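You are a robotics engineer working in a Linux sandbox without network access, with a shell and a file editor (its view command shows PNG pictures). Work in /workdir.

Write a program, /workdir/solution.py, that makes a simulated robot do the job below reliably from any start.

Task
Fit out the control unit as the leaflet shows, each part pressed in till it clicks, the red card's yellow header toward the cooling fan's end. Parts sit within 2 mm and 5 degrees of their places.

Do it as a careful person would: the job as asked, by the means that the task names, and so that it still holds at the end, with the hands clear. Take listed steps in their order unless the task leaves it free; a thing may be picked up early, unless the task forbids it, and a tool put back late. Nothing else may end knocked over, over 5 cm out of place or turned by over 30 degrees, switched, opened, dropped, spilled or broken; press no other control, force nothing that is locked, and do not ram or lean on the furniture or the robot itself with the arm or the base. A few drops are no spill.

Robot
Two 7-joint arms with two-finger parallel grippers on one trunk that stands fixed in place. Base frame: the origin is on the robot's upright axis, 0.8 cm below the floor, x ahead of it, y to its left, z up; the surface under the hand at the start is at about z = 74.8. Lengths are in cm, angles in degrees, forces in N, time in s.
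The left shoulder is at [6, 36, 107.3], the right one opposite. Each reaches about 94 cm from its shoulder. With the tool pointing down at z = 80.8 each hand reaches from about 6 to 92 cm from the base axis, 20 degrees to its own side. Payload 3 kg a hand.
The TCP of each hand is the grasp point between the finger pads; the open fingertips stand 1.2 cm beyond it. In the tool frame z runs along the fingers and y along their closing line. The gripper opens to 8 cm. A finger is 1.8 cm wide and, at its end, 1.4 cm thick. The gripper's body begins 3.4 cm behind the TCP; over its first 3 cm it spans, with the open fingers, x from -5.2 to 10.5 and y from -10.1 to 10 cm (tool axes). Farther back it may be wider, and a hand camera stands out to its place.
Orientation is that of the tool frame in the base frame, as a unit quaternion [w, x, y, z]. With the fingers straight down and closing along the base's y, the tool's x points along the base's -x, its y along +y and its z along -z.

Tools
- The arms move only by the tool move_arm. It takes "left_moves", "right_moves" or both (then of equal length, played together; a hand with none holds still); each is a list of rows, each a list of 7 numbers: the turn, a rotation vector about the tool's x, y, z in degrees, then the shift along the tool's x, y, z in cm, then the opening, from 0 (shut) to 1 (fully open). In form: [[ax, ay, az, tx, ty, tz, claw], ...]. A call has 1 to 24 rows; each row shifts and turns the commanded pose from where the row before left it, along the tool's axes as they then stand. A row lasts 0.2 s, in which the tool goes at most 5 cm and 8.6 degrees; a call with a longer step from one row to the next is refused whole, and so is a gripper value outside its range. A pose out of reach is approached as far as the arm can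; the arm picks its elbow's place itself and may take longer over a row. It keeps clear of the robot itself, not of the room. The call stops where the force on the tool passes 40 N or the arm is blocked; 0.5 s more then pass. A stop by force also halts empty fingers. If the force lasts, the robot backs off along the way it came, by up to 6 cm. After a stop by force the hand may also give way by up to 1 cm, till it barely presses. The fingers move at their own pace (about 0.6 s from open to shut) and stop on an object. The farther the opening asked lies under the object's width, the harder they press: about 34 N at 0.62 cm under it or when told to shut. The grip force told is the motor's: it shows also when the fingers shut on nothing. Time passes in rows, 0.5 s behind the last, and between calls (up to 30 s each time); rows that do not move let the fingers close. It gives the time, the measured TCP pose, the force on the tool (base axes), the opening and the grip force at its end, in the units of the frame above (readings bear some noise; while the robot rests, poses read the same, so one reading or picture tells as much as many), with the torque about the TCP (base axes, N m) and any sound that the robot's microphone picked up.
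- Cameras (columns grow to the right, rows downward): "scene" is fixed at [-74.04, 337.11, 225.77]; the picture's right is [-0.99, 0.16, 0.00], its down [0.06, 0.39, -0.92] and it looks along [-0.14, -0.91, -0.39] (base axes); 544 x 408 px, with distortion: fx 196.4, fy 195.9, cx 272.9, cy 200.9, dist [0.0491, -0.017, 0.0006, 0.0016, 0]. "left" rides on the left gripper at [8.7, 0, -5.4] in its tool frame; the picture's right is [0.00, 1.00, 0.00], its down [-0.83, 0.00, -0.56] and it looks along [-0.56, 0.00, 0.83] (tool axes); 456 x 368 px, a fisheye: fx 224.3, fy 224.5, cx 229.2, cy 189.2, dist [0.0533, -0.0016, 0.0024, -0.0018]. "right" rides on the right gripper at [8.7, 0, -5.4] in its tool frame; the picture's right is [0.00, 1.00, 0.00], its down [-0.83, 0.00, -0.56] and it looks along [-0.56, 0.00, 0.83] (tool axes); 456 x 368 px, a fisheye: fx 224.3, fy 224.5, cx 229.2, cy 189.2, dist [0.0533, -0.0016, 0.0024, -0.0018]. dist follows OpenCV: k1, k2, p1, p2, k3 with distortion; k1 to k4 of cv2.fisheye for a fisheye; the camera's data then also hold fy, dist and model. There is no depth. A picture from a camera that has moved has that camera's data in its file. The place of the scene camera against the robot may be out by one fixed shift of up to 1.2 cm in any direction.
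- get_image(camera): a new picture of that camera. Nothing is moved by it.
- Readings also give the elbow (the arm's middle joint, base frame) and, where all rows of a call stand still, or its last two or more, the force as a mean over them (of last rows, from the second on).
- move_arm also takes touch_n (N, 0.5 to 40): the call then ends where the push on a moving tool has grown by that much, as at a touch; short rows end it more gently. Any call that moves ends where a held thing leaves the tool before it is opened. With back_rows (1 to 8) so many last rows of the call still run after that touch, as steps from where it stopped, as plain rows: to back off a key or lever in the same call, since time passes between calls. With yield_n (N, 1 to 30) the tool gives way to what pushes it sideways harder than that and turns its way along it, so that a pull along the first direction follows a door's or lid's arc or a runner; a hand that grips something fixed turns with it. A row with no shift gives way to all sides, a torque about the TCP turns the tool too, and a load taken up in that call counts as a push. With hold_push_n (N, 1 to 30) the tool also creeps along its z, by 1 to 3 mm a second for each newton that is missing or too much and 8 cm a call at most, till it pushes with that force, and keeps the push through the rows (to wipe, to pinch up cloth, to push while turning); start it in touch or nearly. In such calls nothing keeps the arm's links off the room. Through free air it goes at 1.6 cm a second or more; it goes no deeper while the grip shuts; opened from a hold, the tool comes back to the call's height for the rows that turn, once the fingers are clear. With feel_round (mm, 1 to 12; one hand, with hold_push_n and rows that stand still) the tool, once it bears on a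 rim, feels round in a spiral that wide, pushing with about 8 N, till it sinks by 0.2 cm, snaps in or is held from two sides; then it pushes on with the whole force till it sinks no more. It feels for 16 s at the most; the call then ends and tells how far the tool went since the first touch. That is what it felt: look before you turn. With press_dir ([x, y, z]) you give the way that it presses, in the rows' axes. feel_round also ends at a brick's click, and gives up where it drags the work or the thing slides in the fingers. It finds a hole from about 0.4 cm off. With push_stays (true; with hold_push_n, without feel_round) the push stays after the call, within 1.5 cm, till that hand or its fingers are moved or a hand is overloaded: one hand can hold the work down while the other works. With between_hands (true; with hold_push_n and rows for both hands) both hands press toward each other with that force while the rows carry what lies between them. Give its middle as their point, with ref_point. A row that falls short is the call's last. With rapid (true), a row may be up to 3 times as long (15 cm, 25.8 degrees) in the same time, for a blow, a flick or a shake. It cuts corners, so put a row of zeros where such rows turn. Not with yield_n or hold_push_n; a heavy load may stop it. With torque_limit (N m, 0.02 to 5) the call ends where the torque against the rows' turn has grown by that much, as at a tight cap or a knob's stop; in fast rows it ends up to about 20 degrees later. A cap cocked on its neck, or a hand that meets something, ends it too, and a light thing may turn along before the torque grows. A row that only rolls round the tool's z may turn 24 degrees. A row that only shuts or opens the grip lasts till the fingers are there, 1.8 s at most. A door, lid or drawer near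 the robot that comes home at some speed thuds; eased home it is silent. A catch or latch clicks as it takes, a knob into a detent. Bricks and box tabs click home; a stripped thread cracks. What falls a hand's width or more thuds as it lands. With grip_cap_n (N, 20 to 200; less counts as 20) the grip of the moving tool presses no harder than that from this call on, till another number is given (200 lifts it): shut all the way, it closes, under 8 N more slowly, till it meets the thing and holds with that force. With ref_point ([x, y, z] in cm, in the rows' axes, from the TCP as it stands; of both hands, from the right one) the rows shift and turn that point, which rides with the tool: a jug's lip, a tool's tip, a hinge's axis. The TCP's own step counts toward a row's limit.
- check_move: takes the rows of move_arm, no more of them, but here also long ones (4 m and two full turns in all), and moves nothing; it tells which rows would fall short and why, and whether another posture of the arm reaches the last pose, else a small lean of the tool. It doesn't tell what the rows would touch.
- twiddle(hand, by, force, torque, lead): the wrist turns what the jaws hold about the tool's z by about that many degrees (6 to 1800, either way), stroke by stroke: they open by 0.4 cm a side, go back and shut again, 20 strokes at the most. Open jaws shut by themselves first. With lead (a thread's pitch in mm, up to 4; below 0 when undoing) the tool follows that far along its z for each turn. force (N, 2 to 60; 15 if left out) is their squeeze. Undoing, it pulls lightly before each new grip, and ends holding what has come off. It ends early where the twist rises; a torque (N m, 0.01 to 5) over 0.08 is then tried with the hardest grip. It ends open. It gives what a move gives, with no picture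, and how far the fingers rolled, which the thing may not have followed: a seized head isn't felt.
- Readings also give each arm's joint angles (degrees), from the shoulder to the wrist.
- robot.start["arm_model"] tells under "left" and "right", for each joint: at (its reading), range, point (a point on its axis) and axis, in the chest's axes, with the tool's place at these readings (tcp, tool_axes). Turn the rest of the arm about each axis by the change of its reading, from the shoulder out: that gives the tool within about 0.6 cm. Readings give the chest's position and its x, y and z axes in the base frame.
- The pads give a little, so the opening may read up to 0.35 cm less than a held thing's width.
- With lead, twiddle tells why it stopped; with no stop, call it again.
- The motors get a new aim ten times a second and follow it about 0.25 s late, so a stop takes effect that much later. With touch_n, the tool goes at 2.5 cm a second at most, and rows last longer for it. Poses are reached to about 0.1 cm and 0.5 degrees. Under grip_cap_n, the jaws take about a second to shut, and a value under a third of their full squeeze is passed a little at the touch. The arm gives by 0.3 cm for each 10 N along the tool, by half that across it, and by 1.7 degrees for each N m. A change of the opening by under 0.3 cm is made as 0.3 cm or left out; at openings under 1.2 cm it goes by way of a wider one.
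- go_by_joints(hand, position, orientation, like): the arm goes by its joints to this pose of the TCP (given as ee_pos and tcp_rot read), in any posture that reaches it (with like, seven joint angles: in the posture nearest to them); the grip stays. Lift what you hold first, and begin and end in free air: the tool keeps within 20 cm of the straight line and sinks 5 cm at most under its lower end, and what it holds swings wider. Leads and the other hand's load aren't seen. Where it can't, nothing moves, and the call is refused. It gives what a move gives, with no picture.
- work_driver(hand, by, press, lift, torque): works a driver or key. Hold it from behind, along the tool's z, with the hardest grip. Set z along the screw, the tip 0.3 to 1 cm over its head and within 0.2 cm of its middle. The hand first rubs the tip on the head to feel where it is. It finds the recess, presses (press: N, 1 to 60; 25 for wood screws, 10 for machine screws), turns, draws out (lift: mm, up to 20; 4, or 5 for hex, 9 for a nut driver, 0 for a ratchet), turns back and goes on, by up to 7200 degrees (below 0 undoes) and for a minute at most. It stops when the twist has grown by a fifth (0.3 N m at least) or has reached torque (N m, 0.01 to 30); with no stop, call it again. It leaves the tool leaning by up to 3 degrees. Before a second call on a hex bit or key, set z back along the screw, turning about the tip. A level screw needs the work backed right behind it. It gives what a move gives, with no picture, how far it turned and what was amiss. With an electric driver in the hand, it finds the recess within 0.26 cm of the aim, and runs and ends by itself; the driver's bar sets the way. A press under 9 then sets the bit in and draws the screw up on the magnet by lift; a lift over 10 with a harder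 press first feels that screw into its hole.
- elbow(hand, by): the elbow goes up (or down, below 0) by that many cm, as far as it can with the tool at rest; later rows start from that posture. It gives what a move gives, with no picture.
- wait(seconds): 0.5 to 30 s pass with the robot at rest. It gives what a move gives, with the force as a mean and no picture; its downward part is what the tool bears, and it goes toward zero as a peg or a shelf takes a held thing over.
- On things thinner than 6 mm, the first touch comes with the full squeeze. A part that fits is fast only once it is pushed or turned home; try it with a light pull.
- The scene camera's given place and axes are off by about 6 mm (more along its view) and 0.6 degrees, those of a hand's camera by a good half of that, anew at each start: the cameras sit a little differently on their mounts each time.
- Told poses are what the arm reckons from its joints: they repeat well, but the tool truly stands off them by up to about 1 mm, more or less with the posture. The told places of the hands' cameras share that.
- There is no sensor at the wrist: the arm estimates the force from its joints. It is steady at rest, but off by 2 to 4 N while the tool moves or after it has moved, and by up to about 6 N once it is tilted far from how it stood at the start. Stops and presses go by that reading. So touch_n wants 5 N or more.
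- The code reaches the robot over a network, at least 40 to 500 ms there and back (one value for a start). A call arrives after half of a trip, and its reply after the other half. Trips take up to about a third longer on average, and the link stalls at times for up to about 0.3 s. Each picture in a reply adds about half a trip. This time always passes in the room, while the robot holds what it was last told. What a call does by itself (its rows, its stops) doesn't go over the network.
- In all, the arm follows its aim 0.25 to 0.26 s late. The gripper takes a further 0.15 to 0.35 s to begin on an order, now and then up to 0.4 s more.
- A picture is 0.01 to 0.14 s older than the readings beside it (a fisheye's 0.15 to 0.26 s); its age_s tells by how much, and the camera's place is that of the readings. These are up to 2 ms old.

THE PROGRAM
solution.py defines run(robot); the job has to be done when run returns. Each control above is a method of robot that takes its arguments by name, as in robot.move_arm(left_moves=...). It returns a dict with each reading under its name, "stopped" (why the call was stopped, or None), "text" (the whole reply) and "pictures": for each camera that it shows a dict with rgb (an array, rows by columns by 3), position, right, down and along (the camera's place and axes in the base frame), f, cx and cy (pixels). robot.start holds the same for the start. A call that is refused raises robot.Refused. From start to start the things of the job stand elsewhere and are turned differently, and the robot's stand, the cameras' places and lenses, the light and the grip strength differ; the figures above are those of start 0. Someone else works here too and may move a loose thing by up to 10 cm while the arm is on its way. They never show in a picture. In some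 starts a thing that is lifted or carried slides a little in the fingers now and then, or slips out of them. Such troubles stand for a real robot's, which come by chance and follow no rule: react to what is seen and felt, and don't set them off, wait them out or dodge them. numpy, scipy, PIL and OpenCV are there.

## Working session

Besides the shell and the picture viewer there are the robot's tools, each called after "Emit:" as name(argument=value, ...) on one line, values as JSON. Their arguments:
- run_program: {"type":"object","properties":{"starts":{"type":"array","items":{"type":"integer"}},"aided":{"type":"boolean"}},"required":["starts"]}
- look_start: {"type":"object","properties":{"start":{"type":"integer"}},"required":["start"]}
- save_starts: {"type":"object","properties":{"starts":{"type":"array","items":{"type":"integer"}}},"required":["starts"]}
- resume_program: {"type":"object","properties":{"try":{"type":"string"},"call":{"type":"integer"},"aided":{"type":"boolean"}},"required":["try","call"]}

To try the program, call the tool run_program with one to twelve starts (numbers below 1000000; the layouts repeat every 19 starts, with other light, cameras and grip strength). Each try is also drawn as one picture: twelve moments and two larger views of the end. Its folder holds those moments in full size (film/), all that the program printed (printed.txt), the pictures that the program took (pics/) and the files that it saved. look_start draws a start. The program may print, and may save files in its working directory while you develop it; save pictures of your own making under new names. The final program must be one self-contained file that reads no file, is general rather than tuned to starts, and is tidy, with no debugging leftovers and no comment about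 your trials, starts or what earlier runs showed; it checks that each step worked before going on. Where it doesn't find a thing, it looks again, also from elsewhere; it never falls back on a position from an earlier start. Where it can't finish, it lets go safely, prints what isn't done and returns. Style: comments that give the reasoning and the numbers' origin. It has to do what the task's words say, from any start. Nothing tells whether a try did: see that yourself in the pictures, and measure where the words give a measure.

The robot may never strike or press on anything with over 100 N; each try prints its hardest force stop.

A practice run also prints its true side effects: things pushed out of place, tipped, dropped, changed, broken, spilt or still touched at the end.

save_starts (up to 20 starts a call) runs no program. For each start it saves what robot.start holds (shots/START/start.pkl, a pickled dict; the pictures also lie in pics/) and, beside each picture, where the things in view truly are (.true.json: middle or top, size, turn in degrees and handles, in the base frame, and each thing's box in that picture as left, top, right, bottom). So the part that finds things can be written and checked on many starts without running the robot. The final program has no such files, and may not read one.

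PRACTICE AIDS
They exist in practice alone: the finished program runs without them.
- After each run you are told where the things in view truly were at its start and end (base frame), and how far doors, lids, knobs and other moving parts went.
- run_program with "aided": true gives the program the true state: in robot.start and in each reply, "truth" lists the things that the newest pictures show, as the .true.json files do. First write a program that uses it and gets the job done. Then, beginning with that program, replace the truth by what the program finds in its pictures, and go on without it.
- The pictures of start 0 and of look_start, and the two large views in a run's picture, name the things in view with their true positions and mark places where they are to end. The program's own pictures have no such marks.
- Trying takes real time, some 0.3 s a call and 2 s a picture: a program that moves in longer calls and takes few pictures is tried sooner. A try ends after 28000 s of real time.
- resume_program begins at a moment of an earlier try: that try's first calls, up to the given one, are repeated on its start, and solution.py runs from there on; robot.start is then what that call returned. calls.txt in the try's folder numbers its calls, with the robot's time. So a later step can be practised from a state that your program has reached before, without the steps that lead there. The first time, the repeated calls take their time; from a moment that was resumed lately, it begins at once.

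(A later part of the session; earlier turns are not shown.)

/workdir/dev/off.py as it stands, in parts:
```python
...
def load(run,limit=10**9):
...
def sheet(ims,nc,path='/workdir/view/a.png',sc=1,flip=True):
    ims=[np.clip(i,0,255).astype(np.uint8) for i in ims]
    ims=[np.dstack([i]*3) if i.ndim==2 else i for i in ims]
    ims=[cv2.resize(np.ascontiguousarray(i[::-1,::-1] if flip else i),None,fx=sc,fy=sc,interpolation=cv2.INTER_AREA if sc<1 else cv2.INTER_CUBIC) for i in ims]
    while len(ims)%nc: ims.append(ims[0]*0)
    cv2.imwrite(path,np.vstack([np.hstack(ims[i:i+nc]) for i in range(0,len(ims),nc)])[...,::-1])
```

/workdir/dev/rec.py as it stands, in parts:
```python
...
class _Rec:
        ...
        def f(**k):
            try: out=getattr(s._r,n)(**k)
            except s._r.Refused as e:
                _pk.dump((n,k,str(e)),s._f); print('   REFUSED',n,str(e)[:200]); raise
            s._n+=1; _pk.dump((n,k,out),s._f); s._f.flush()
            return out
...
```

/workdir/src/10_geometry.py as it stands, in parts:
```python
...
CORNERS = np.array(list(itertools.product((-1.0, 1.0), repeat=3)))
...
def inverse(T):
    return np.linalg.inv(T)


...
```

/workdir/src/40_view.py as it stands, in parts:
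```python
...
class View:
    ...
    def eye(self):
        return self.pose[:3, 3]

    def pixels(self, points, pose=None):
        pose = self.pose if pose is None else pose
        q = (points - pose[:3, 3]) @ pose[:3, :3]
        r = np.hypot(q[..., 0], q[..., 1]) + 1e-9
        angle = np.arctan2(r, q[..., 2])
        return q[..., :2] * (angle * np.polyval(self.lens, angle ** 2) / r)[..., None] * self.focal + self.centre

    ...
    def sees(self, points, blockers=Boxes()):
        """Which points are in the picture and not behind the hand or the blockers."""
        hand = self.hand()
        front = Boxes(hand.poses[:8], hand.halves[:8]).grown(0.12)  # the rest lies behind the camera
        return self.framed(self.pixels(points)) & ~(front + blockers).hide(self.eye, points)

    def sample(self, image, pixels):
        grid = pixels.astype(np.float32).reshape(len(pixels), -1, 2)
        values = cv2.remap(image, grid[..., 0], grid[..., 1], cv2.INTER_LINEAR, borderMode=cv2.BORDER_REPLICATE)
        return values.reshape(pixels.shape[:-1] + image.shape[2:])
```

```bash
cd /workdir; cat dev/off.py dev/rec.py dev/e2.py dev/edge.py dev/ba0.py dev/ba1.py
```

```text
"""offline helpers: load src modules, replay recorded pictures as Views"""
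import glob, pickle, sys, time, json, os
for _f in sorted(glob.glob('/workdir/src/*.py')): exec(compile(open(_f).read(),_f,'exec'))
np.set_printoptions(precision=2,suppress=True,linewidth=170)
def records(run):
    f=open(f'/workdir/runs/{run}/rec.pkl','rb')
    while True:
        try: yield pickle.load(f)
        except (EOFError,pickle.UnpicklingError): return
class FakeRobot:
    class Refused(Exception): pass
    def __init__(s,start): s.start=start
def load(run,limit=10**9):
    rs=records(run); start=next(rs)[2]; link=Link(FakeRobot(start)); arms={h:Arm(link,h) for h in('left','right')}; views=[]; truth={}
    for i,(n,k,r) in enumerate(rs):
        if isinstance(r,str): continue
        for t in r.get('truth',[]): truth[(t['name'],tuple(t['centre']))]=t
        if n=='get_image':
            v=View(r['pictures'][k['camera']],arms[k['camera']]); v.index=i+1; views.append(v)
            if len(views)>=limit: break
        elif n!='check_move': link.reply=r
    return link,arms,views,list(truth.values())
def sheet(ims,nc,path='/workdir/view/a.png',sc=1,flip=True):
    ims=[np.clip(i,0,255).astype(np.uint8) for i in ims]
    ims=[np.dstack([i]*3) if i.ndim==2 else i for i in ims]
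    ims=[cv2.resize(np.ascontiguousarray(i[::-1,::-1] if flip else i),None,fx=sc,fy=sc,interpolation=cv2.INTER_AREA if sc<1 else cv2.INTER_CUBIC) for i in ims]
    while len(ims)%nc: ims.append(ims[0]*0)
    cv2.imwrite(path,np.vstack([np.hstack(ims[i:i+nc]) for i in range(0,len(ims),nc)])[...,::-1])


# DEV: record all calls
import pickle as _pk, time as _tm
class _Rec:
    def __init__(s,r):
        s._r=r; s.start=r.start; s.Refused=r.Refused; s._f=open('rec.pkl','wb'); _pk.dump(('start',{},r.start),s._f); s._n=0
    def __getattr__(s,n):
        def f(**k):
            try: out=getattr(s._r,n)(**k)
            except s._r.Refused as e:
                _pk.dump((n,k,str(e)),s._f); print('   REFUSED',n,str(e)[:200]); raise
            s._n+=1; _pk.dump((n,k,out),s._f); s._f.flush()
            return out
        return f
_run=run
def run(robot):
    _run(_Rec(robot))
def run(robot):
    link=Link(robot); L,R=Arm(link,'left'),Arm(link,'right')
    for x,tilt,yl,yr in ((42,12,42,-14),(42,12,14,-42),(58,25,14,-42),(58,25,42,-14)):
        if not move_together({L:tool_for_camera((x,yl,112),tilt,0),R:tool_for_camera((x,yr,112),tilt,0)}): print('short')
        L.look(); R.look()
from scipy.ndimage import gaussian_filter1d
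class Box:
    def __init__(s,c,h,R=np.eye(3)): s.c=A(c,float); s.h=A(h,float); s.R=R
def outline(box,eye,step,top=False):
    e=(eye-box.c)@box.R; U=[];T=[];N=[]
    for k in range(3):
        i,j=(k+1)%3,(k+2)%3
        for a in(-1,1):
            for b in(-1,1):
                fa,fb=a*e[i]>box.h[i],b*e[j]>box.h[j]
                if top:
                    if not((i==2 and a==1)or(j==2 and b==1)): continue
                elif fa==fb: continue
                n=max(1,int(2*box.h[k]/step)); u=np.zeros((n,3)); u[:,i]=a;u[:,j]=b;u[:,k]=((np.arange(n)+.5)/n*2-1)*max(0,1-.15/box.h[k])
                o=np.zeros(3);o[i]=a;o[j]=b
                if top:o[2]=0
                U.append(u);T.append(np.tile(np.eye(3)[k],(n,1)));N.append(np.tile(o,(n,1)))
    return np.vstack(U),np.vstack(T),np.vstack(N)
def hidden(P,eye,boxes,grow=0.):
    out=np.zeros(len(P),bool)
    for b in boxes:
        o=(eye-b.c)@b.R; d=(P-eye)@b.R; d=np.where(abs(d)<1e-9,1e-9,d)
        t1=(-b.h-grow-o)/d; t2=(b.h+grow-o)/d
        a=np.minimum(t1,t2).max(1); z=np.maximum(t1,t2).min(1)
        out|=(a<z)&(a<1)&(z>0)
    return out
def profiles(cam,img,P,T,N,rad):
    uv=cam.project(P); t=cam.project(P+.01*T)-uv; t/=np.linalg.norm(t,axis=1,keepdims=True)+1e-12
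    n=t[:,::-1]*[1,-1]; n*=np.sign(((cam.project(P+.01*N)-uv)*n).sum(1))[:,None]
    s=np.arange(-rad-2,rad+2.01,.25)
    g=(uv[:,None,None]+s[None,:,None,None]*n[:,None,None]+A([-1,0,1.])[None,None,:,None]*t[:,None,None]).astype(np.float32)
    v=cv2.remap(img,g[...,0].reshape(len(P),-1),g[...,1].reshape(len(P),-1),cv2.INTER_LINEAR)
    return uv,n,s,v.reshape((len(P),len(s),3)+img.shape[2:]).mean(2)
def peak(s,g,rad):
    w=np.exp(-.5*(s/(rad*1.2))**2)*(abs(s)<=rad); i=np.clip((g*w).argmax(1),1,len(s)-2); r=np.arange(len(g))
    for _ in range(3): i=np.clip(i+(g[r,i+1]>g[r,i])-(g[r,i-1]>g[r,i]).astype(int),1,len(s)-2)
    a,b,c=g[r,i-1],g[r,i],g[r,i+1]
    return s[i]+.25*np.clip(.5*(a-c)/np.minimum(a-2*b+c,-1e-9),-1,1),b*(abs(s[i])<=rad)
def inview(cam,uv):
    h,w=cam.rgb.shape[:2]
    return (uv[:,0]>6)&(uv[:,0]<w-7)&(uv[:,1]>6)&(uv[:,1]<h-7)&(np.linalg.norm(uv-cam.c,axis=1)<235)
CAMR=A([[0,1,0],[-.8266,0,-.5627],[-.5627,0,.8266]]).T
def handboxes(cam,o=8.):
    R=cam.R@CAMR.T; p=cam.p-R@A([8.7,0,-5.4])
    bs=[((0,0,-7.2),(3.1,10.2,3.9))]
    for s in(-1,1): bs+=[((0,s*(o/2+.7),.3),(1.1,1,1.2)),((0,s*(o/2+1.7),-2),(1.3,1.3,1.8))]
    return [Box(p+R@c,h,R) for c,h in bs]
exec(open('dev/base.py').read())
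from scipy.optimize import least_squares
import copy
np.set_printoptions(precision=3,suppress=True,linewidth=150)
S=32.2/30
files=[('left',f'runs/005_start0/left{i}.pkl') for i in range(9)]+[('right',f'runs/005_start0/right{i}.pkl') for i in (0,2,5,7,8)]+[('left',f'runs/003_start0/b{i}.pkl') for i in range(5)]
cams=[Cam(pickle.load(open(f,'rb'))[0]) for h,f in files]
L=A([[1,1.7],[1,-1.7],[10,1.7],[10,-1.7],[-12.2,3.85],[-7.7,3.85],[-3.2,3.85],[-12.7,-2.25],[-9.2,-2.25],[-5.7,-2.25]])
he={'left':np.zeros(6),'right':np.zeros(6)}; B=A([64.1,9.9,76.2,80.]); dv=np.zeros((len(cams),3))
def adj(i,he,dv):
    c=copy.copy(cams[i]); e=he[files[i][0]]; c.p=c.p+c.R@e[:3]+dv[i]; c.R=c.R@rv(e[3:]); return c
def W(B,P): return B[:3]+S*np.c_[P,np.zeros(len(P))]@Rz(B[3]).T
res=.04
yy,xx=(np.mgrid[:100,:100]+.5)*res-2
for rnd in range(4):
    obs=[]
    for i in range(len(cams)):
        c=adj(i,he,dv); R=Rz(B[3])
        for j,l in enumerate(L):
            P=W(B,l[None])[0]; uv=c.project(P)
            if not(20<uv[0]<436 and 15<uv[1]<300) or np.hypot(*(uv-c.c))>225: continue
            im=c.plane(P,R[:,0]*S,R[:,1]*S,4,4,res).astype(np.float32)
            w=np.minimum(im[...,0],im[...,2]); bg=np.percentile(w[25:75],50)
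            if j<4:
                k=np.exp(-((np.hypot(xx,yy)-.7)/.07)**2/2)[22:78,22:78].astype(np.float32)
                m=cv2.matchTemplate(w,k,cv2.TM_CCOEFF_NORMED); m=cv2.resize(m,None,fx=5,fy=5,interpolation=cv2.INTER_CUBIC)
                y,x=np.unravel_index(m.argmax(),m.shape)
                if m.max()<.45: continue
                d=(A([x,y])+.5)/5-.5-22; d*=res
            else:
                d=np.zeros(2)
                for _ in range(4):
                    win=(abs(xx-d[0])<1.55)&(abs(yy-d[1])<.55); ww=np.clip(w-bg-8,0,None)*win
                    d=A([(ww*xx).sum(),(ww*yy).sum()])/(ww.sum()+1e-9)
                if ww.max()<30: continue
            obs.append((i,j,c.project(W(B,(l+d)[None])[0])))
    def un(x):
        Ln=L.copy(); Ln[4:]=x[16:28].reshape(6,2); a,b,cc,dd=x[28:32]; Ln[:4]=[[a,cc+dd],[a,cc-dd],[b,cc+dd],[b,cc-dd]]
        return {'left':x[:6],'right':x[6:12]},x[12:16],Ln,x[32:].reshape(-1,3)
    def f(x):
        he,B,Ln,dv=un(x); P=W(B,Ln); cs=[adj(i,he,dv) for i in range(len(cams))]
        return np.r_[np.concatenate([cs[i].project(P[j])-uv for i,j,uv in obs])/.3,dv.ravel()/.04,x[:12]/.5,(x[28]+x[29]-11)/.01,x[30]/.01]
    x=np.r_[he['left'],he['right'],B,L[4:].ravel(),L[0,0],L[2,0],0,L[0,1],dv.ravel()]
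    r=least_squares(f,x,loss='soft_l1'); he,B,L,dv=un(r.x)
    print(len(obs),np.median(abs(r.fun[:2*len(obs)]))*.3,B,he)
print(L.T); print(dv.T)
pickle.dump(([adj(i,he,dv) for i in range(len(cams))],B,he),open('dev/ba0.pkl','wb'))
exec(open('dev/base.py').read()); exec(open('dev/edge.py').read())
from scipy.optimize import least_squares
import copy
np.set_printoptions(precision=3,suppress=True,linewidth=150)
cams,B,he=pickle.load(open('dev/ba0.pkl','rb')); S=32.2/30; R=Rz(B[3]); O=B[:3]+R[:,1]*.2*S
# x,y,hx,hy,z0,z1
M=A([[-12,6.2,1.37,1.72,0,1],[-7.6,6.2,1.37,1.72,0,1],[-3.1,6.2,1.37,1.72,0,1],[2,6.2,1.08,2.42,0,1],[10,6.2,2.3,2.3,0,2.7],
 [-12.5,.1,.93,1.63,0,1],[-9,.1,.93,1.63,0,1],[-5.5,.1,.93,1.63,0,1],
 [-11,-6.8,1.6,1.08,0,1],[-4,-6.8,2.35,1.08,0,1],[3,-6.8,1.2,1.08,0,1],[10,-6.8,1.95,1.08,0,1],[0,0,14.7,9.2,-.1,0],
 [5.5,7.4,.55,0,0,1.2],[5.5,5,.55,0,0,1.2],[1,1.5,.7,0,0,0],[1,-1.9,.7,0,0,0],[10,1.5,.7,0,0,0],[10,-1.9,.7,0,0,0]],float)
def box(m): return Box(O+S*R@[m[0],m[1],(m[4]+m[5])/2],S*A([m[2],m[3],(m[5]-m[4])/2]),R)
an=np.arange(24)/24*2*np.pi; CN=np.c_[np.cos(an),np.sin(an),0*an]; CT=np.c_[-np.sin(an),np.cos(an),0*an]
for k in range(len(M)):
  for rad in (4,3,2,2):
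    obs=[]
    for c in cams:
        f=c.rgb.astype(np.float32); occ=[box(m) for j,m in enumerate(M[:12]) if j!=k]+handboxes(c)
        if k<13:
            b=box(M[k]); U,T,N=outline(b,c.p,.25,top=k>=8); fn=lambda m,U=U:(lambda b:b.c+(U*b.h)@R.T)(box(m))
        else:
            T,N=CT,CN; fn=lambda m:O+S*(A([m[0],m[1],m[5]])+m[2]*CN)@R.T
        P=fn(M[k]); F=-(2*f[...,1]-f[...,0]) if k<8 else f[...,1] if k<12 else -f[...,0] if k==12 else f[...,0]
        uv,n,s,v=profiles(c,np.ascontiguousarray(F),P,T@R.T,N@R.T,rad)
        g=-gaussian_filter1d(v,2.5,axis=1,order=1)*4 if k<15 else -gaussian_filter1d(v,3.5,axis=1,order=2)*16
        d,q=peak(s,g,rad); ok=inview(c,uv)&~hidden(P,c.p,occ,.1)&(q>4)
        obs.append((c,fn,uv+d[:,None]*n,n,ok))
    def res(m): return np.r_[np.concatenate([((c.project(fn(m))-t)*n).sum(1)[ok] for c,fn,t,n,ok in obs])/.3,(m-M[k])*.1]
    r=least_squares(res,M[k],loss='cauchy'); M[k]=r.x
  print(k,M[k],len(r.fun),np.median(abs(r.fun))*.3)
```

```bash
cd /workdir; cat dev/t.py; cat > dev/t.py <<'E'
exec(open('/workdir/dev/off.py').read())
link,arms,views,truth=load('009_start0')
for t in truth: print(t)
print(link.robot.start.keys())
sheet([v.rgb for v in views],4)
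E
python3 dev/t.py
```

```text
exec(open('/workdir/dev/off.py').read())
ims=[]
for s in (4,10): ims+=[v.rgb for v in load(f'009_start{s}')[2]]
sheet(ims,4,sc=.9)
{'name': 'control chassis', 'centre': [64.1, 9.9, 77.0], 'size': [32.2, 20.4, 4.4], 'yaw': 80.0, 'tilt': 0, 'foot_top_z': [74.8, 79.2]}
{'name': 'plug-in relay', 'centre': [62.1, 43.4, 75.9], 'size': [2.3, 3.0, 3.9], 'yaw': 145.0, 'tilt': 90, 'foot_top_z': [74.8, 77.0]}
{'name': 'plug-in relay', 'centre': [43.1, 30.1, 75.9], 'size': [2.3, 3.0, 3.9], 'yaw': -9.0, 'tilt': 90, 'foot_top_z': [74.8, 77.0]}
{'name': 'plug-in relay', 'centre': [78.7, 33.2, 75.9], 'size': [2.3, 3.0, 3.9], 'yaw': 25.0, 'tilt': 90, 'foot_top_z': [74.8, 77.0]}
{'name': 'cartridge fuse', 'centre': [58.2, 33.8, 75.4], 'size': [1.3, 2.8, 2.8], 'yaw': -115.0, 'tilt': 90, 'foot_top_z': [74.8, 76.1]}
{'name': 'cartridge fuse', 'centre': [62.2, 56.1, 75.4], 'size': [1.3, 2.8, 2.8], 'yaw': 70.0, 'tilt': 90, 'foot_top_z': [74.8, 76.1]}
{'name': 'cartridge fuse', 'centre': [45.7, 19.9, 75.4], 'size': [1.3, 2.8, 2.8], 'yaw': 153.0, 'tilt': 90, 'foot_top_z': [74.8, 76.1]}
{'name': 'three-way terminal block', 'centre': [67.8, 33.1, 75.6], 'size': [2.7, 1.6, 2.6], 'yaw': 45.0, 'tilt': 90, 'foot_top_z': [74.8, 76.4]}
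{'name': 'five-way terminal block', 'centre': [46.3, 42.1, 75.6], 'size': [4.3, 1.6, 2.6], 'yaw': -135.0, 'tilt': 90, 'foot_top_z': [74.8, 76.4]}
{'name': 'two-way terminal block', 'centre': [69.1, 39.6, 75.6], 'size': [1.8, 1.6, 2.6], 'yaw': -149.0, 'tilt': 90, 'foot_top_z': [74.8, 76.4]}
{'name': 'four-way terminal block', 'centre': [73.9, 46.5, 75.6], 'size': [3.5, 1.6, 2.6], 'yaw': -107.0, 'tilt': 90, 'foot_top_z': [74.8, 76.4]}
{'name': 'encoder module', 'centre': [69.0, -32.9, 75.6], 'size': [1.6, 4.5, 4.3], 'yaw': 10.0, 'tilt': 90, 'foot_top_z': [74.8, 76.4]}
{'name': 'cooling fan', 'centre': [46.2, -20.8, 75.6], 'size': [4.3, 4.3, 1.7], 'yaw': 120.0, 'tilt': 0, 'foot_top_z': [74.8, 76.5]}
{'name': 'board pillar', 'centre': [48.2, 48.2, 75.4], 'size': [1.3, 1.3, 3.3], 'yaw': 45.0, 'tilt': 90, 'foot_top_z': [74.8, 76.1]}
{'name': 'board pillar', 'centre': [65.2, -16.9, 75.4], 'size': [1.3, 1.3, 3.3], 'yaw': -136.0, 'tilt': 90, 'foot_top_z': [74.8, 76.1]}
{'name': 'board pillar', 'centre': [73.8, -12.8, 75.4], 'size': [1.3, 1.3, 3.3], 'yaw': -83.0, 'tilt': 90, 'foot_top_z': [74.8, 76.1]}
{'name': 'board pillar', 'centre': [45.8, -4.8, 75.4], 'size': [1.3, 1.3, 3.3], 'yaw': 84.0, 'tilt': 90, 'foot_top_z': [74.8, 76.1]}
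dict_keys(['stopped', 'text', 'time', 'left_ee_pos', 'left_tcp_rot', 'left_ft_force', 'left_torque', 'left_opening', 'left_grasp_force', 'left_joint angles', 'left_elbow', 'right_ee_pos', 'right_tcp_rot', 'right_ft_force', 'right_torque', 'right_opening', 'right_grasp_force', 'right_joint angles', 'right_elbow', 'chest position', 'chest axes', 'truth', 'pictures', 'arm_model'])
```

View /workdir/view/a.png

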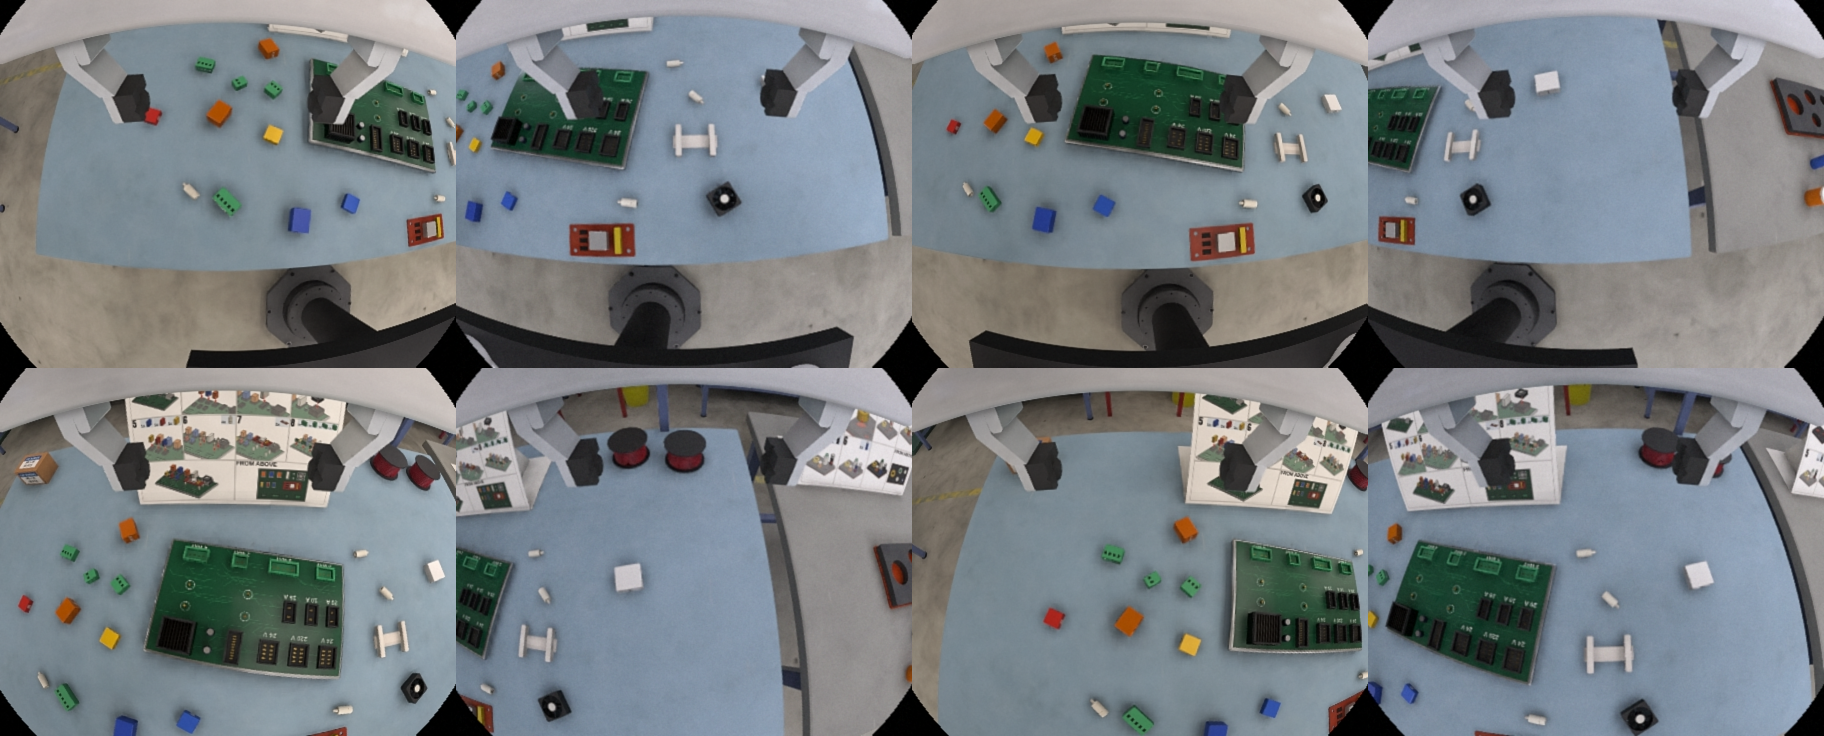

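```bash
cd /workdir; cat > dev/t.py <<'E'
exec(open('/workdir/dev/off.py').read())
import matplotlib
E
python3 dev/t.py 2>&1 | tail -1
cat > dev/t.py <<'E'
exec(open('/workdir/dev/off.py').read())
ims=[]
for s in range(12):
    link,arms,views,truth=load(f'009_start{s}')
    for side in('left','right'):
        vs=[v for v in views if v.arm.side==side]
        z=truth[0]['foot_top_z'][0]
        body=np.median(np.vstack([v.rgb[350:364,170:290].reshape(-1,3) for v in vs]),0)
        g=np.stack(np.meshgrid(np.arange(48,75,1.),np.arange(-45,45,1.),z),-1).reshape(-1,3)
        b=[np.median(v.sample(v.rgb,v.pixels(g[v.sees(g)])),0) for v in vs]
        bench=np.median(b,0)
        ch=lambda c:np.log(c[[0,2]]/c[1])
        print(s,side,body,bench,np.array(b)[:,1],ch(body),ch(bench),ch(bench)-ch(body))
    ims+=[views[4].rgb]
sheet(ims,4)
E
python3 dev/t.py
```

```text
ModuleNotFoundError: No module named 'matplotlib'
0 left [173. 166. 163.] [118.84 132.15 139.13] [134.47 130.62 133.69 113.86] [ 0.04 -0.02] [-0.11  0.05] [-0.15  0.07]
0 right [155. 156. 165.] [119.61 135.71 152.9 ] [139.97 136.46 134.95 132.93] [-0.01  0.06] [-0.13  0.12] [-0.12  0.06]
1 left [150. 165. 161.] [136.9  166.53 176.86] [165.05 163.43 168.02 175.97] [-0.1  -0.02] [-0.2   0.06] [-0.1   0.08]
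1 right [181. 166. 177.] [143.55 150.28 177.3 ] [155.59 151.11 149.45 146.  ] [0.09 0.06] [-0.05  0.17] [-0.13  0.1 ]
2 left [140. 138. 130.] [116.77 136.25 128.68] [134.8  137.7  145.44 132.15] [ 0.01 -0.06] [-0.15 -0.06] [-0.17  0.  ]
2 right [100.  76.  61.] [133.27 159.31 154.56] [164.58 160.7  157.92 147.37] [ 0.27 -0.22] [-0.18 -0.03] [-0.45  0.19]
3 left [143. 149. 135.] [122.31 149.6  138.59] [150.65 164.06 148.55 140.59] [-0.04 -0.1 ] [-0.2  -0.08] [-0.16  0.02]
3 right [131. 135. 129.] [125.27 142.67 140.18] [144.33 141.01 155.31 140.24] [-0.03 -0.05] [-0.13 -0.02] [-0.1   0.03]
4 left [181. 180. 154.] [127.41 145.86 133.02] [159.72 146.5  138.36 145.22] [ 0.01 -0.16] [-0.14 -0.09] [-0.14  0.06]
4 right [115. 102.  78.] [117.64 132.06 129.25] [137.91 135.46 128.66 122.77] [ 0.12 -0.27] [-0.12 -0.02] [-0.24  0.25]
5 left [180. 170. 166.] [133.14 157.42 152.34] [148.62 164.22 160.02 154.81] [ 0.06 -0.02] [-0.17 -0.03] [-0.22 -0.01]
5 right [197. 192. 179.] [146.04 180.64 164.36] [179.41 181.87 199.   169.65] [ 0.03 -0.07] [-0.21 -0.09] [-0.24 -0.02]
6 left [161. 155. 150.] [125.81 138.05 145.91] [127.16 134.51 141.58 145.09] [ 0.04 -0.03] [-0.09  0.06] [-0.13  0.09]
6 right [127. 144. 133.] [133.84 153.42 149.66] [153.38 153.46 177.64 152.15] [-0.13 -0.08] [-0.14 -0.02] [-0.01  0.05]
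7 left [170. 152. 147.] [145.87 149.96 161.67] [150.34 149.59 150.74 143.09] [ 0.11 -0.03] [-0.03  0.08] [-0.14  0.11]
7 right [139. 150. 154.] [137.84 150.08 164.04] [150.51 144.8  149.64 156.78] [-0.08  0.03] [-0.09  0.09] [-0.01  0.06]
8 left [150. 165. 164.] [132.06 171.98 176.5 ] [171.2  168.2  176.56 172.77] [-0.1  -0.01] [-0.26  0.03] [-0.17  0.03]
8 right [160. 158. 146.] [119.75 151.09 147.27] [158.43 149.26 150.39 151.78] [ 0.01 -0.08] [-0.23 -0.03] [-0.25  0.05]
9 left [136. 123. 117.] [123.   130.98 134.28] [119.56 132.   130.69 131.28] [ 0.1  -0.05] [-0.06  0.02] [-0.16  0.07]
9 right [131. 145. 135.] [121.66 135.42 132.23] [138.32 131.28 139.34 132.52] [-0.1  -0.07] [-0.11 -0.02] [-0.01  0.05]
10 left [140. 156. 154.] [133.87 150.34 160.23] [158.   154.29 130.83 146.38] [-0.11 -0.01] [-0.12  0.06] [-0.01  0.08]
10 right [158. 161. 149.] [158.3  182.34 183.72] [178.45 186.22 189.31 166.38] [-0.02 -0.08] [-0.14  0.01] [-0.12  0.09]
11 left [153. 157. 151.] [122.87 146.46 141.23] [140.56 152.54 139.   152.36] [-0.03 -0.04] [-0.18 -0.04] [-0.15  0.  ]
11 right [128. 129. 128.] [114.9  126.98 128.44] [131.2  122.77 117.16 131.91] [-0.01 -0.01] [-0.1   0.01] [-0.09  0.02]
```

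View /workdir/view/a.png

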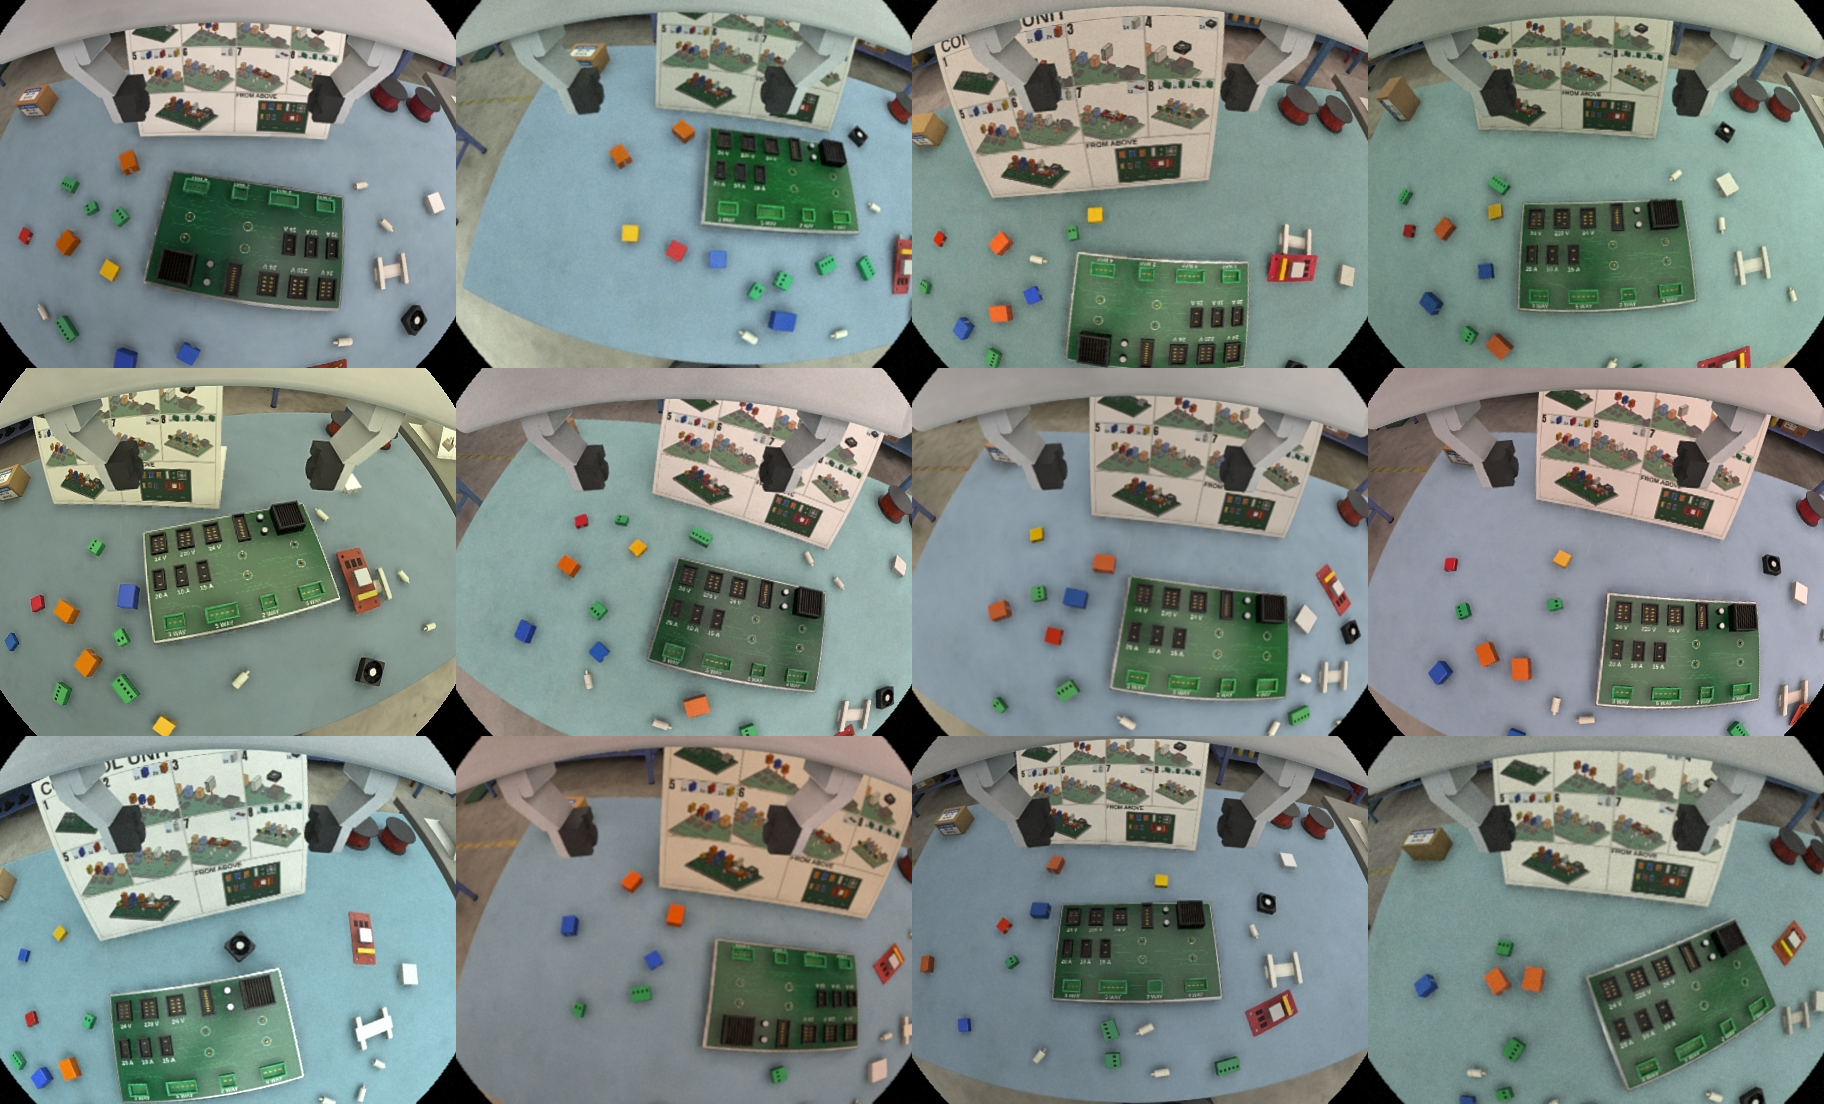

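```bash
cd /workdir; cat > dev/t.py <<'E'
exec(open('/workdir/dev/off.py').read())
import collections
st=collections.defaultdict(list)
for s in range(12):
    link,arms,views,truth=load(f'009_start{s}')
    print(s,[(v.rgb.shape[:2],v.focal.round(),v.centre.round(),v.lens[::-1][1:]) for v in views[:2]], np.round(inverse(views[0].tool)@views[0].told,3)[:3,[2,3]].ravel())
    z=truth[0]['foot_top_z'][0]
    for v in views:
        for t in truth[1:]:
            c=np.array(t['centre'][:2]+[t['foot_top_z'][1]])
            if np.linalg.norm(c[:2]-v.eye[:2])>30 or not v.sees(c[None]+CORNERS*1.5).all(): continue
            a=np.arange(16)*np.pi/8; ring=np.c_[c[0]+4.5*np.cos(a),c[1]+4.5*np.sin(a),0*a+z]
            b=np.median(v.sample(v.rgb,v.pixels(ring)),0)+4
            r=.2 if 'pillar' in t['name'] else 1.3 if 'fan' in t['name'] else .6
            p=np.median(v.sample(v.rgb,v.pixels(c+r*np.c_[np.cos(a),np.sin(a),0*a])),0)+4
            l=np.log(p/b); f=np.array([l[0]-l[1],l[2]-l[1],np.log(p.mean()/b.mean())])
            n=t['name'].split()[-1]
            if n in('relay','fuse'): n+=' blue' if f[1]>0.15 and f[0]<.2 else ' yellow' if n=='fuse' and f[1]<-.7 and f[0]<.7 else ' warm'
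            st[n].append(np.r_[f,s])
for n,a in st.items():
    a=np.array(a); print(n,len(a)); 
    print(np.array([np.median(a[a[:,3]==s,:3],0) if (a[:,3]==s).any() else [np.nan]*3 for s in range(12)]).T)
E
python3 dev/t.py
```

```text
0 [((368, 456), array([224., 224.]), array([229., 189.]), array([ 0.05, -0.  ,  0.  , -0.  ])), ((368, 456), array([224., 224.]), array([229., 189.]), array([ 0.05, -0.  ,  0.  , -0.  ]))] [-0.56  8.63  0.    0.04  0.83 -5.37]
1 [((368, 456), array([224., 224.]), array([229., 189.]), array([ 0.05, -0.  ,  0.  , -0.  ])), ((368, 456), array([224., 224.]), array([229., 189.]), array([ 0.05, -0.  ,  0.  , -0.  ]))] [-0.56  8.61  0.    0.06  0.83 -5.33]
2 [((368, 456), array([224., 224.]), array([229., 189.]), array([ 0.05, -0.  ,  0.  , -0.  ])), ((368, 456), array([224., 224.]), array([229., 189.]), array([ 0.05, -0.  ,  0.  , -0.  ]))] [-0.56  8.54  0.    0.07  0.83 -5.29]
3 [((368, 456), array([224., 224.]), array([229., 189.]), array([ 0.05, -0.  ,  0.  , -0.  ])), ((368, 456), array([224., 224.]), array([229., 189.]), array([ 0.05, -0.  ,  0.  , -0.  ]))] [-0.56  8.62  0.    0.12  0.83 -5.29]
4 [((368, 456), array([224., 224.]), array([229., 189.]), array([ 0.05, -0.  ,  0.  , -0.  ])), ((368, 456), array([224., 224.]), array([229., 189.]), array([ 0.05, -0.  ,  0.  , -0.  ]))] [-0.56  8.63  0.    0.02  0.83 -5.3 ]
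5 [((368, 456), array([224., 224.]), array([229., 189.]), array([ 0.05, -0.  ,  0.  , -0.  ])), ((368, 456), array([224., 224.]), array([229., 189.]), array([ 0.05, -0.  ,  0.  , -0.  ]))] [-0.56  8.61  0.    0.17  0.83 -5.3 ]
6 [((368, 456), array([224., 224.]), array([229., 189.]), array([ 0.05, -0.  ,  0.  , -0.  ])), ((368, 456), array([224., 224.]), array([229., 189.]), array([ 0.05, -0.  ,  0.  , -0.  ]))] [-0.56  8.59  0.    0.12  0.83 -5.32]
7 [((368, 456), array([224., 224.]), array([229., 189.]), array([ 0.05, -0.  ,  0.  , -0.  ])), ((368, 456), array([224., 224.]), array([229., 189.]), array([ 0.05, -0.  ,  0.  , -0.  ]))] [-0.56  8.64  0.    0.07  0.83 -5.3 ]
8 [((368, 456), array([224., 224.]), array([229., 189.]), array([ 0.05, -0.  ,  0.  , -0.  ])), ((368, 456), array([224., 224.]), array([229., 189.]), array([ 0.05, -0.  ,  0.  , -0.  ]))] [-0.56  8.63 -0.    0.15  0.83 -5.29]
9 [((368, 456), array([224., 224.]), array([229., 189.]), array([ 0.05, -0.  ,  0.  , -0.  ])), ((368, 456), array([224., 224.]), array([229., 189.]), array([ 0.05, -0.  ,  0.  , -0.  ]))] [-0.56  8.6   0.    0.08  0.83 -5.34]
10 [((368, 456), array([224., 224.]), array([229., 189.]), array([ 0.05, -0.  ,  0.  , -0.  ])), ((368, 456), array([224., 224.]), array([229., 189.]), array([ 0.05, -0.  ,  0.  , -0.  ]))] [-0.56  8.6   0.    0.1   0.83 -5.31]
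11 [((368, 456), array([224., 224.]), array([229., 189.]), array([ 0.05, -0.  ,  0.  , -0.  ])), ((368, 456), array([224., 224.]), array([229., 189.]), array([ 0.05, -0.  ,  0.  , -0.  ]))] [-0.56  8.63 -0.    0.17  0.83 -5.3 ]
relay warm 62
[[ 0.85  0.79  0.95  0.85  0.66  0.88  0.8   0.77  0.87  1.03  0.77  0.84]
 [-2.6  -1.34 -0.61 -0.54 -1.83 -0.94 -0.7  -0.82 -2.27 -2.15 -0.66 -0.68]
 [-0.44 -0.38  0.02 -0.3   0.01 -0.24 -0.28 -0.18 -0.19 -0.25 -0.3  -0.11]]
relay blue 29
[[-0.18 -0.26 -0.2  -0.16 -0.02 -0.31 -0.36 -0.26 -0.02 -0.19 -0.18 -0.37]
 [ 0.66  0.56  0.59  0.48  0.47  0.79  0.47  0.54  0.59  0.62  0.41  0.63]
 [-0.36 -0.36 -0.13 -0.39  0.16 -0.42 -0.44 -0.36 -0.05 -0.33 -0.36 -0.36]]
fuse yellow 25
[[ 0.36  0.35  0.43  0.38  0.31  0.5   0.33  0.38  0.4   0.44  0.29  0.41]
 [-1.25 -1.48 -1.64 -0.9  -0.81 -2.03 -2.38 -0.97 -1.09 -2.84 -2.09 -1.2 ]
 [ 0.04 -0.02  0.21 -0.07  0.3  -0.12 -0.19 -0.01 -0.01 -0.05  0.   -0.06]]
fuse blue 32
[[-0.35 -0.29 -0.14 -0.2  -0.35 -0.28 -0.23 -0.29 -0.28 -0.29 -0.11 -0.22]
 [ 0.62  0.48  0.72  0.52  0.47  0.56  0.65  0.45  0.6   0.69  0.55  0.51]
 [-0.35 -0.22 -0.09 -0.44 -0.16 -0.31 -0.36 -0.33 -0.36 -0.32 -0.19 -0.4 ]]
block 131
[[-0.51 -0.69 -0.41 -0.52 -0.49 -0.45 -0.45 -0.72 -0.45 -0.6  -0.42 -0.52]
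 [-0.42 -0.42 -0.42 -0.42 -0.52 -0.39 -0.57 -0.54 -0.38 -0.57 -0.38 -0.53]
 [-0.32 -0.3  -0.2  -0.31 -0.02 -0.25 -0.31 -0.44 -0.18 -0.39 -0.33 -0.47]]
pillar 120
[[ 0.15  0.1   0.21  0.13  0.11  0.2   0.15  0.12  0.21  0.18  0.15  0.2 ]
 [-0.15 -0.16 -0.08 -0.09 -0.15 -0.05 -0.17 -0.18 -0.08 -0.11 -0.16 -0.08]
 [ 0.28  0.3   0.37  0.1   0.38  0.17  0.27  0.18  0.28  0.31  0.32  0.38]]
fan 27
[[ 0.09   nan  0.16   nan  0.1   0.15  0.09  0.07  0.17  0.11  0.12  0.14]
 [-0.04   nan  0.02   nan -0.08  0.05 -0.06 -0.07 -0.   -0.06 -0.09  0.  ]
 [-1.86   nan -1.56   nan -1.81 -1.77 -1.61 -1.64 -1.57 -1.76 -1.44 -1.94]]
module 29
[[ 0.14  0.12  0.2   0.17   nan  0.25  0.15  0.13  0.26  0.21   nan  0.2 ]
 [-0.1  -0.14 -0.06 -0.08   nan -0.02 -0.13 -0.13 -0.06 -0.07   nan -0.08]
 [ 0.38  0.35  0.34  0.3    nan  0.26  0.3   0.32  0.38  0.35   nan  0.28]]
fuse warm 25
[[ 1.55  1.25  1.62  1.35  0.99  0.87  1.24  1.3   1.26  1.44  0.96  1.22]
 [-0.29 -0.09 -0.92 -0.01  0.05 -0.2  -0.55  0.09 -0.11 -0.47 -0.34  0.17]
 [-0.54 -0.37 -0.42 -0.65 -0.02 -0.22 -0.48 -0.42 -0.43 -0.4  -0.25 -0.46]]
```

```bash
cd /workdir; python3 - <<'E'
import json,glob
for s in range(19):
    fs=glob.glob(f'shots/{s}/pics/*.true.json')
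    seen={}
    for f in fs:
        d=json.load(open(f))
        d=d if isinstance(d,list) else d.get('things',d)
        for t in d: seen[t['name']]=t
    print(s,[(n,t['centre'],t['size'],t.get('yaw'),t.get('tilt')) for n,t in seen.items() if not any(k in n for k in('relay','fuse','terminal','pillar','fan','encoder','chassis'))])
E
ls runs/003_start0 runs/004_start0 runs/006_start0 runs/008_start0; cat dev/base.py dev/show.py
```

```text
0 []
1 []
2 []
3 []
4 []
5 []
6 []
7 []
8 []
9 []
10 []
11 []
12 []
13 []
14 []
15 []
16 []
17 []
18 []
runs/003_start0:
b0.pkl
b1.pkl
b2.pkl
b3.pkl
b4.pkl
calls.txt
film
film.png
l0.pkl
l1.pkl
l2.pkl
l3.pkl
l4.pkl
l5.pkl
l6.pkl
p1.pkl
p2.pkl
p3.pkl
p4.pkl
p5.pkl
pics
printed.txt
q1.pkl
q2.pkl
q3.pkl
q4.pkl
q5.pkl
solution.py

runs/004_start0:
calls.txt
film
film.png
g0.pkl
g1.pkl
g2.pkl
g3.pkl
g4.pkl
g5.pkl
pics
printed.txt
solution.py

runs/006_start0:
calls.txt
done.pkl
film
film.png
over.pkl
pics
printed.txt
ra.pkl
rb.pkl
rc.pkl
rd.pkl
solution.py

runs/008_start0:
calls.txt
carddone.pkl
cardheld.pkl
cardin.pkl
cardover.pkl
film
film.png
pics
printed.txt
solution.py
t3done.pkl
t3in.pkl
ta.pkl
tb.pkl
tc.pkl
td.pkl
import numpy as np, cv2, pickle, os, sys, time
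from scipy.spatial.transform import Rotation as Rot
A=np.array
def unit(v):
    v=A(v,float); return v/np.linalg.norm(v)
def qR(q): return Rot.from_quat([q[1],q[2],q[3],q[0]]).as_matrix()
def Rq(R):
    x,y,z,w=Rot.from_matrix(R).as_quat(); return [w,x,y,z]
def rv(v): return Rot.from_rotvec(np.radians(v)).as_matrix()
DOWN=np.diag([-1.,1,-1])
def Rz(a): return rv([0,0,a])
class Cam:
    def __init__(s,p):
        s.rgb=p['rgb']; s.p=A(p['position'],float)
        R=A([p['right'],p['down'],p['along']],float).T
        u,_,vt=np.linalg.svd(R); s.R=u@vt
        s.f=A([p['f'],p.get('fy',p['f'])]); s.c=A([p['cx'],p['cy']]); s.k=A(p['dist'],float)
    def project(s,P):
        q=(A(P,float)-s.p)@s.R
        r=np.hypot(q[...,0],q[...,1])+1e-12; t=np.arctan2(r,q[...,2]); t2=t*t; k=s.k
        d=t*(1+t2*(k[0]+t2*(k[1]+t2*(k[2]+t2*k[3]))))
        return q[...,:2]*(d/r)[...,None]*s.f+s.c
    def ray(s,uv):
        m=(A(uv,float)-s.c)/s.f; d=np.linalg.norm(m,axis=-1)+1e-12; t=d.copy(); k=s.k
        for _ in range(8):
            t2=t*t; t=d/(1+t2*(k[0]+t2*(k[1]+t2*(k[2]+t2*k[3]))))
        return np.concatenate([m*(np.sin(t)/d)[...,None],np.cos(t)[...,None]],-1)@s.R.T
    def onz(s,uv,z):
        r=s.ray(uv); return s.p+r*((z-s.p[2])/r[...,2])[...,None]
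    def plane(s,o,ex,ey,w,h,res):
        g=np.stack(np.meshgrid((np.arange(int(w/res))+.5)*res-w/2,(np.arange(int(h/res))+.5)*res-h/2),-1)
        P=A(o)+g[...,:1]*A(ex)+g[...,1:]*A(ey)
        uv=s.project(P).astype(np.float32)
        return cv2.remap(s.rgb,uv[...,0],uv[...,1],cv2.INTER_CUBIC)
import sys; sys.path.insert(0,'/workdir/dev')
from base import *
d=sys.argv[1]; sc=float(sys.argv[2]); nc=int(sys.argv[3]); ims=[]
for n in sys.argv[4:]:
    im=pickle.load(open(f'{d}/{n}.pkl','rb'))[0]['rgb'][::-1,::-1,::-1]
    ims.append(cv2.resize(im,None,fx=sc,fy=sc,interpolation=cv2.INTER_CUBIC))
while len(ims)%nc: ims.append(ims[0]*0)
cv2.imwrite('/workdir/view/a.png',np.vstack([np.hstack(ims[i:i+nc]) for i in range(0,len(ims),nc)]))
```

```bash
cd /workdir; python3 - <<'E'
import pickle,glob,cv2,numpy as np
fs=['003_start0/p1','003_start0/p2','003_start0/q1','003_start0/q3','003_start0/q4','004_start0/g1','006_start0/ra','006_start0/rb','006_start0/rc','006_start0/over','008_start0/tb','008_start0/t3in']
ims=[pickle.load(open(f'runs/{f}.pkl','rb'))[0]['rgb'][::-1,::-1,::-1] for f in fs]
cv2.imwrite('view/a.png',np.vstack([np.hstack(ims[i:i+4]) for i in range(0,12,4)]))
E
ls shots/0/pics; head -c 600 shots/0/pics/*scene.true.json
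```

```text
000_left.json
000_left.png
000_left.true.json
000_right.json
000_right.png
000_right.true.json
000_scene.json
000_scene.png
000_scene.true.json
{"time_s": 0.0, "things": [{"name": "control chassis", "centre": [64.1, 9.9, 77.0], "size": [32.2, 20.4, 4.4], "yaw": 80.0, "tilt": 0, "foot_top_z": [74.8, 79.2], "box": [150, 207, 173, 216]}, {"name": "plug-in relay", "centre": [62.1, 43.4, 75.9], "size": [2.3, 3.0, 3.9], "yaw": 145.0, "tilt": 90, "foot_top_z": [74.8, 77.0]}, {"name": "plug-in relay", "centre": [43.1, 30.1, 75.9], "size": [2.3, 3.0, 3.9], "yaw": -9.0, "tilt": 90, "foot_top_z": [74.8, 77.0]}, {"name": "plug-in relay", "centre": [78.7, 33.2, 75.9], "size": [2.3, 3.0, 3.9], "yaw": 25.0, "tilt": 90, "foot_top_z": [74.8, 77.0]}, {
```

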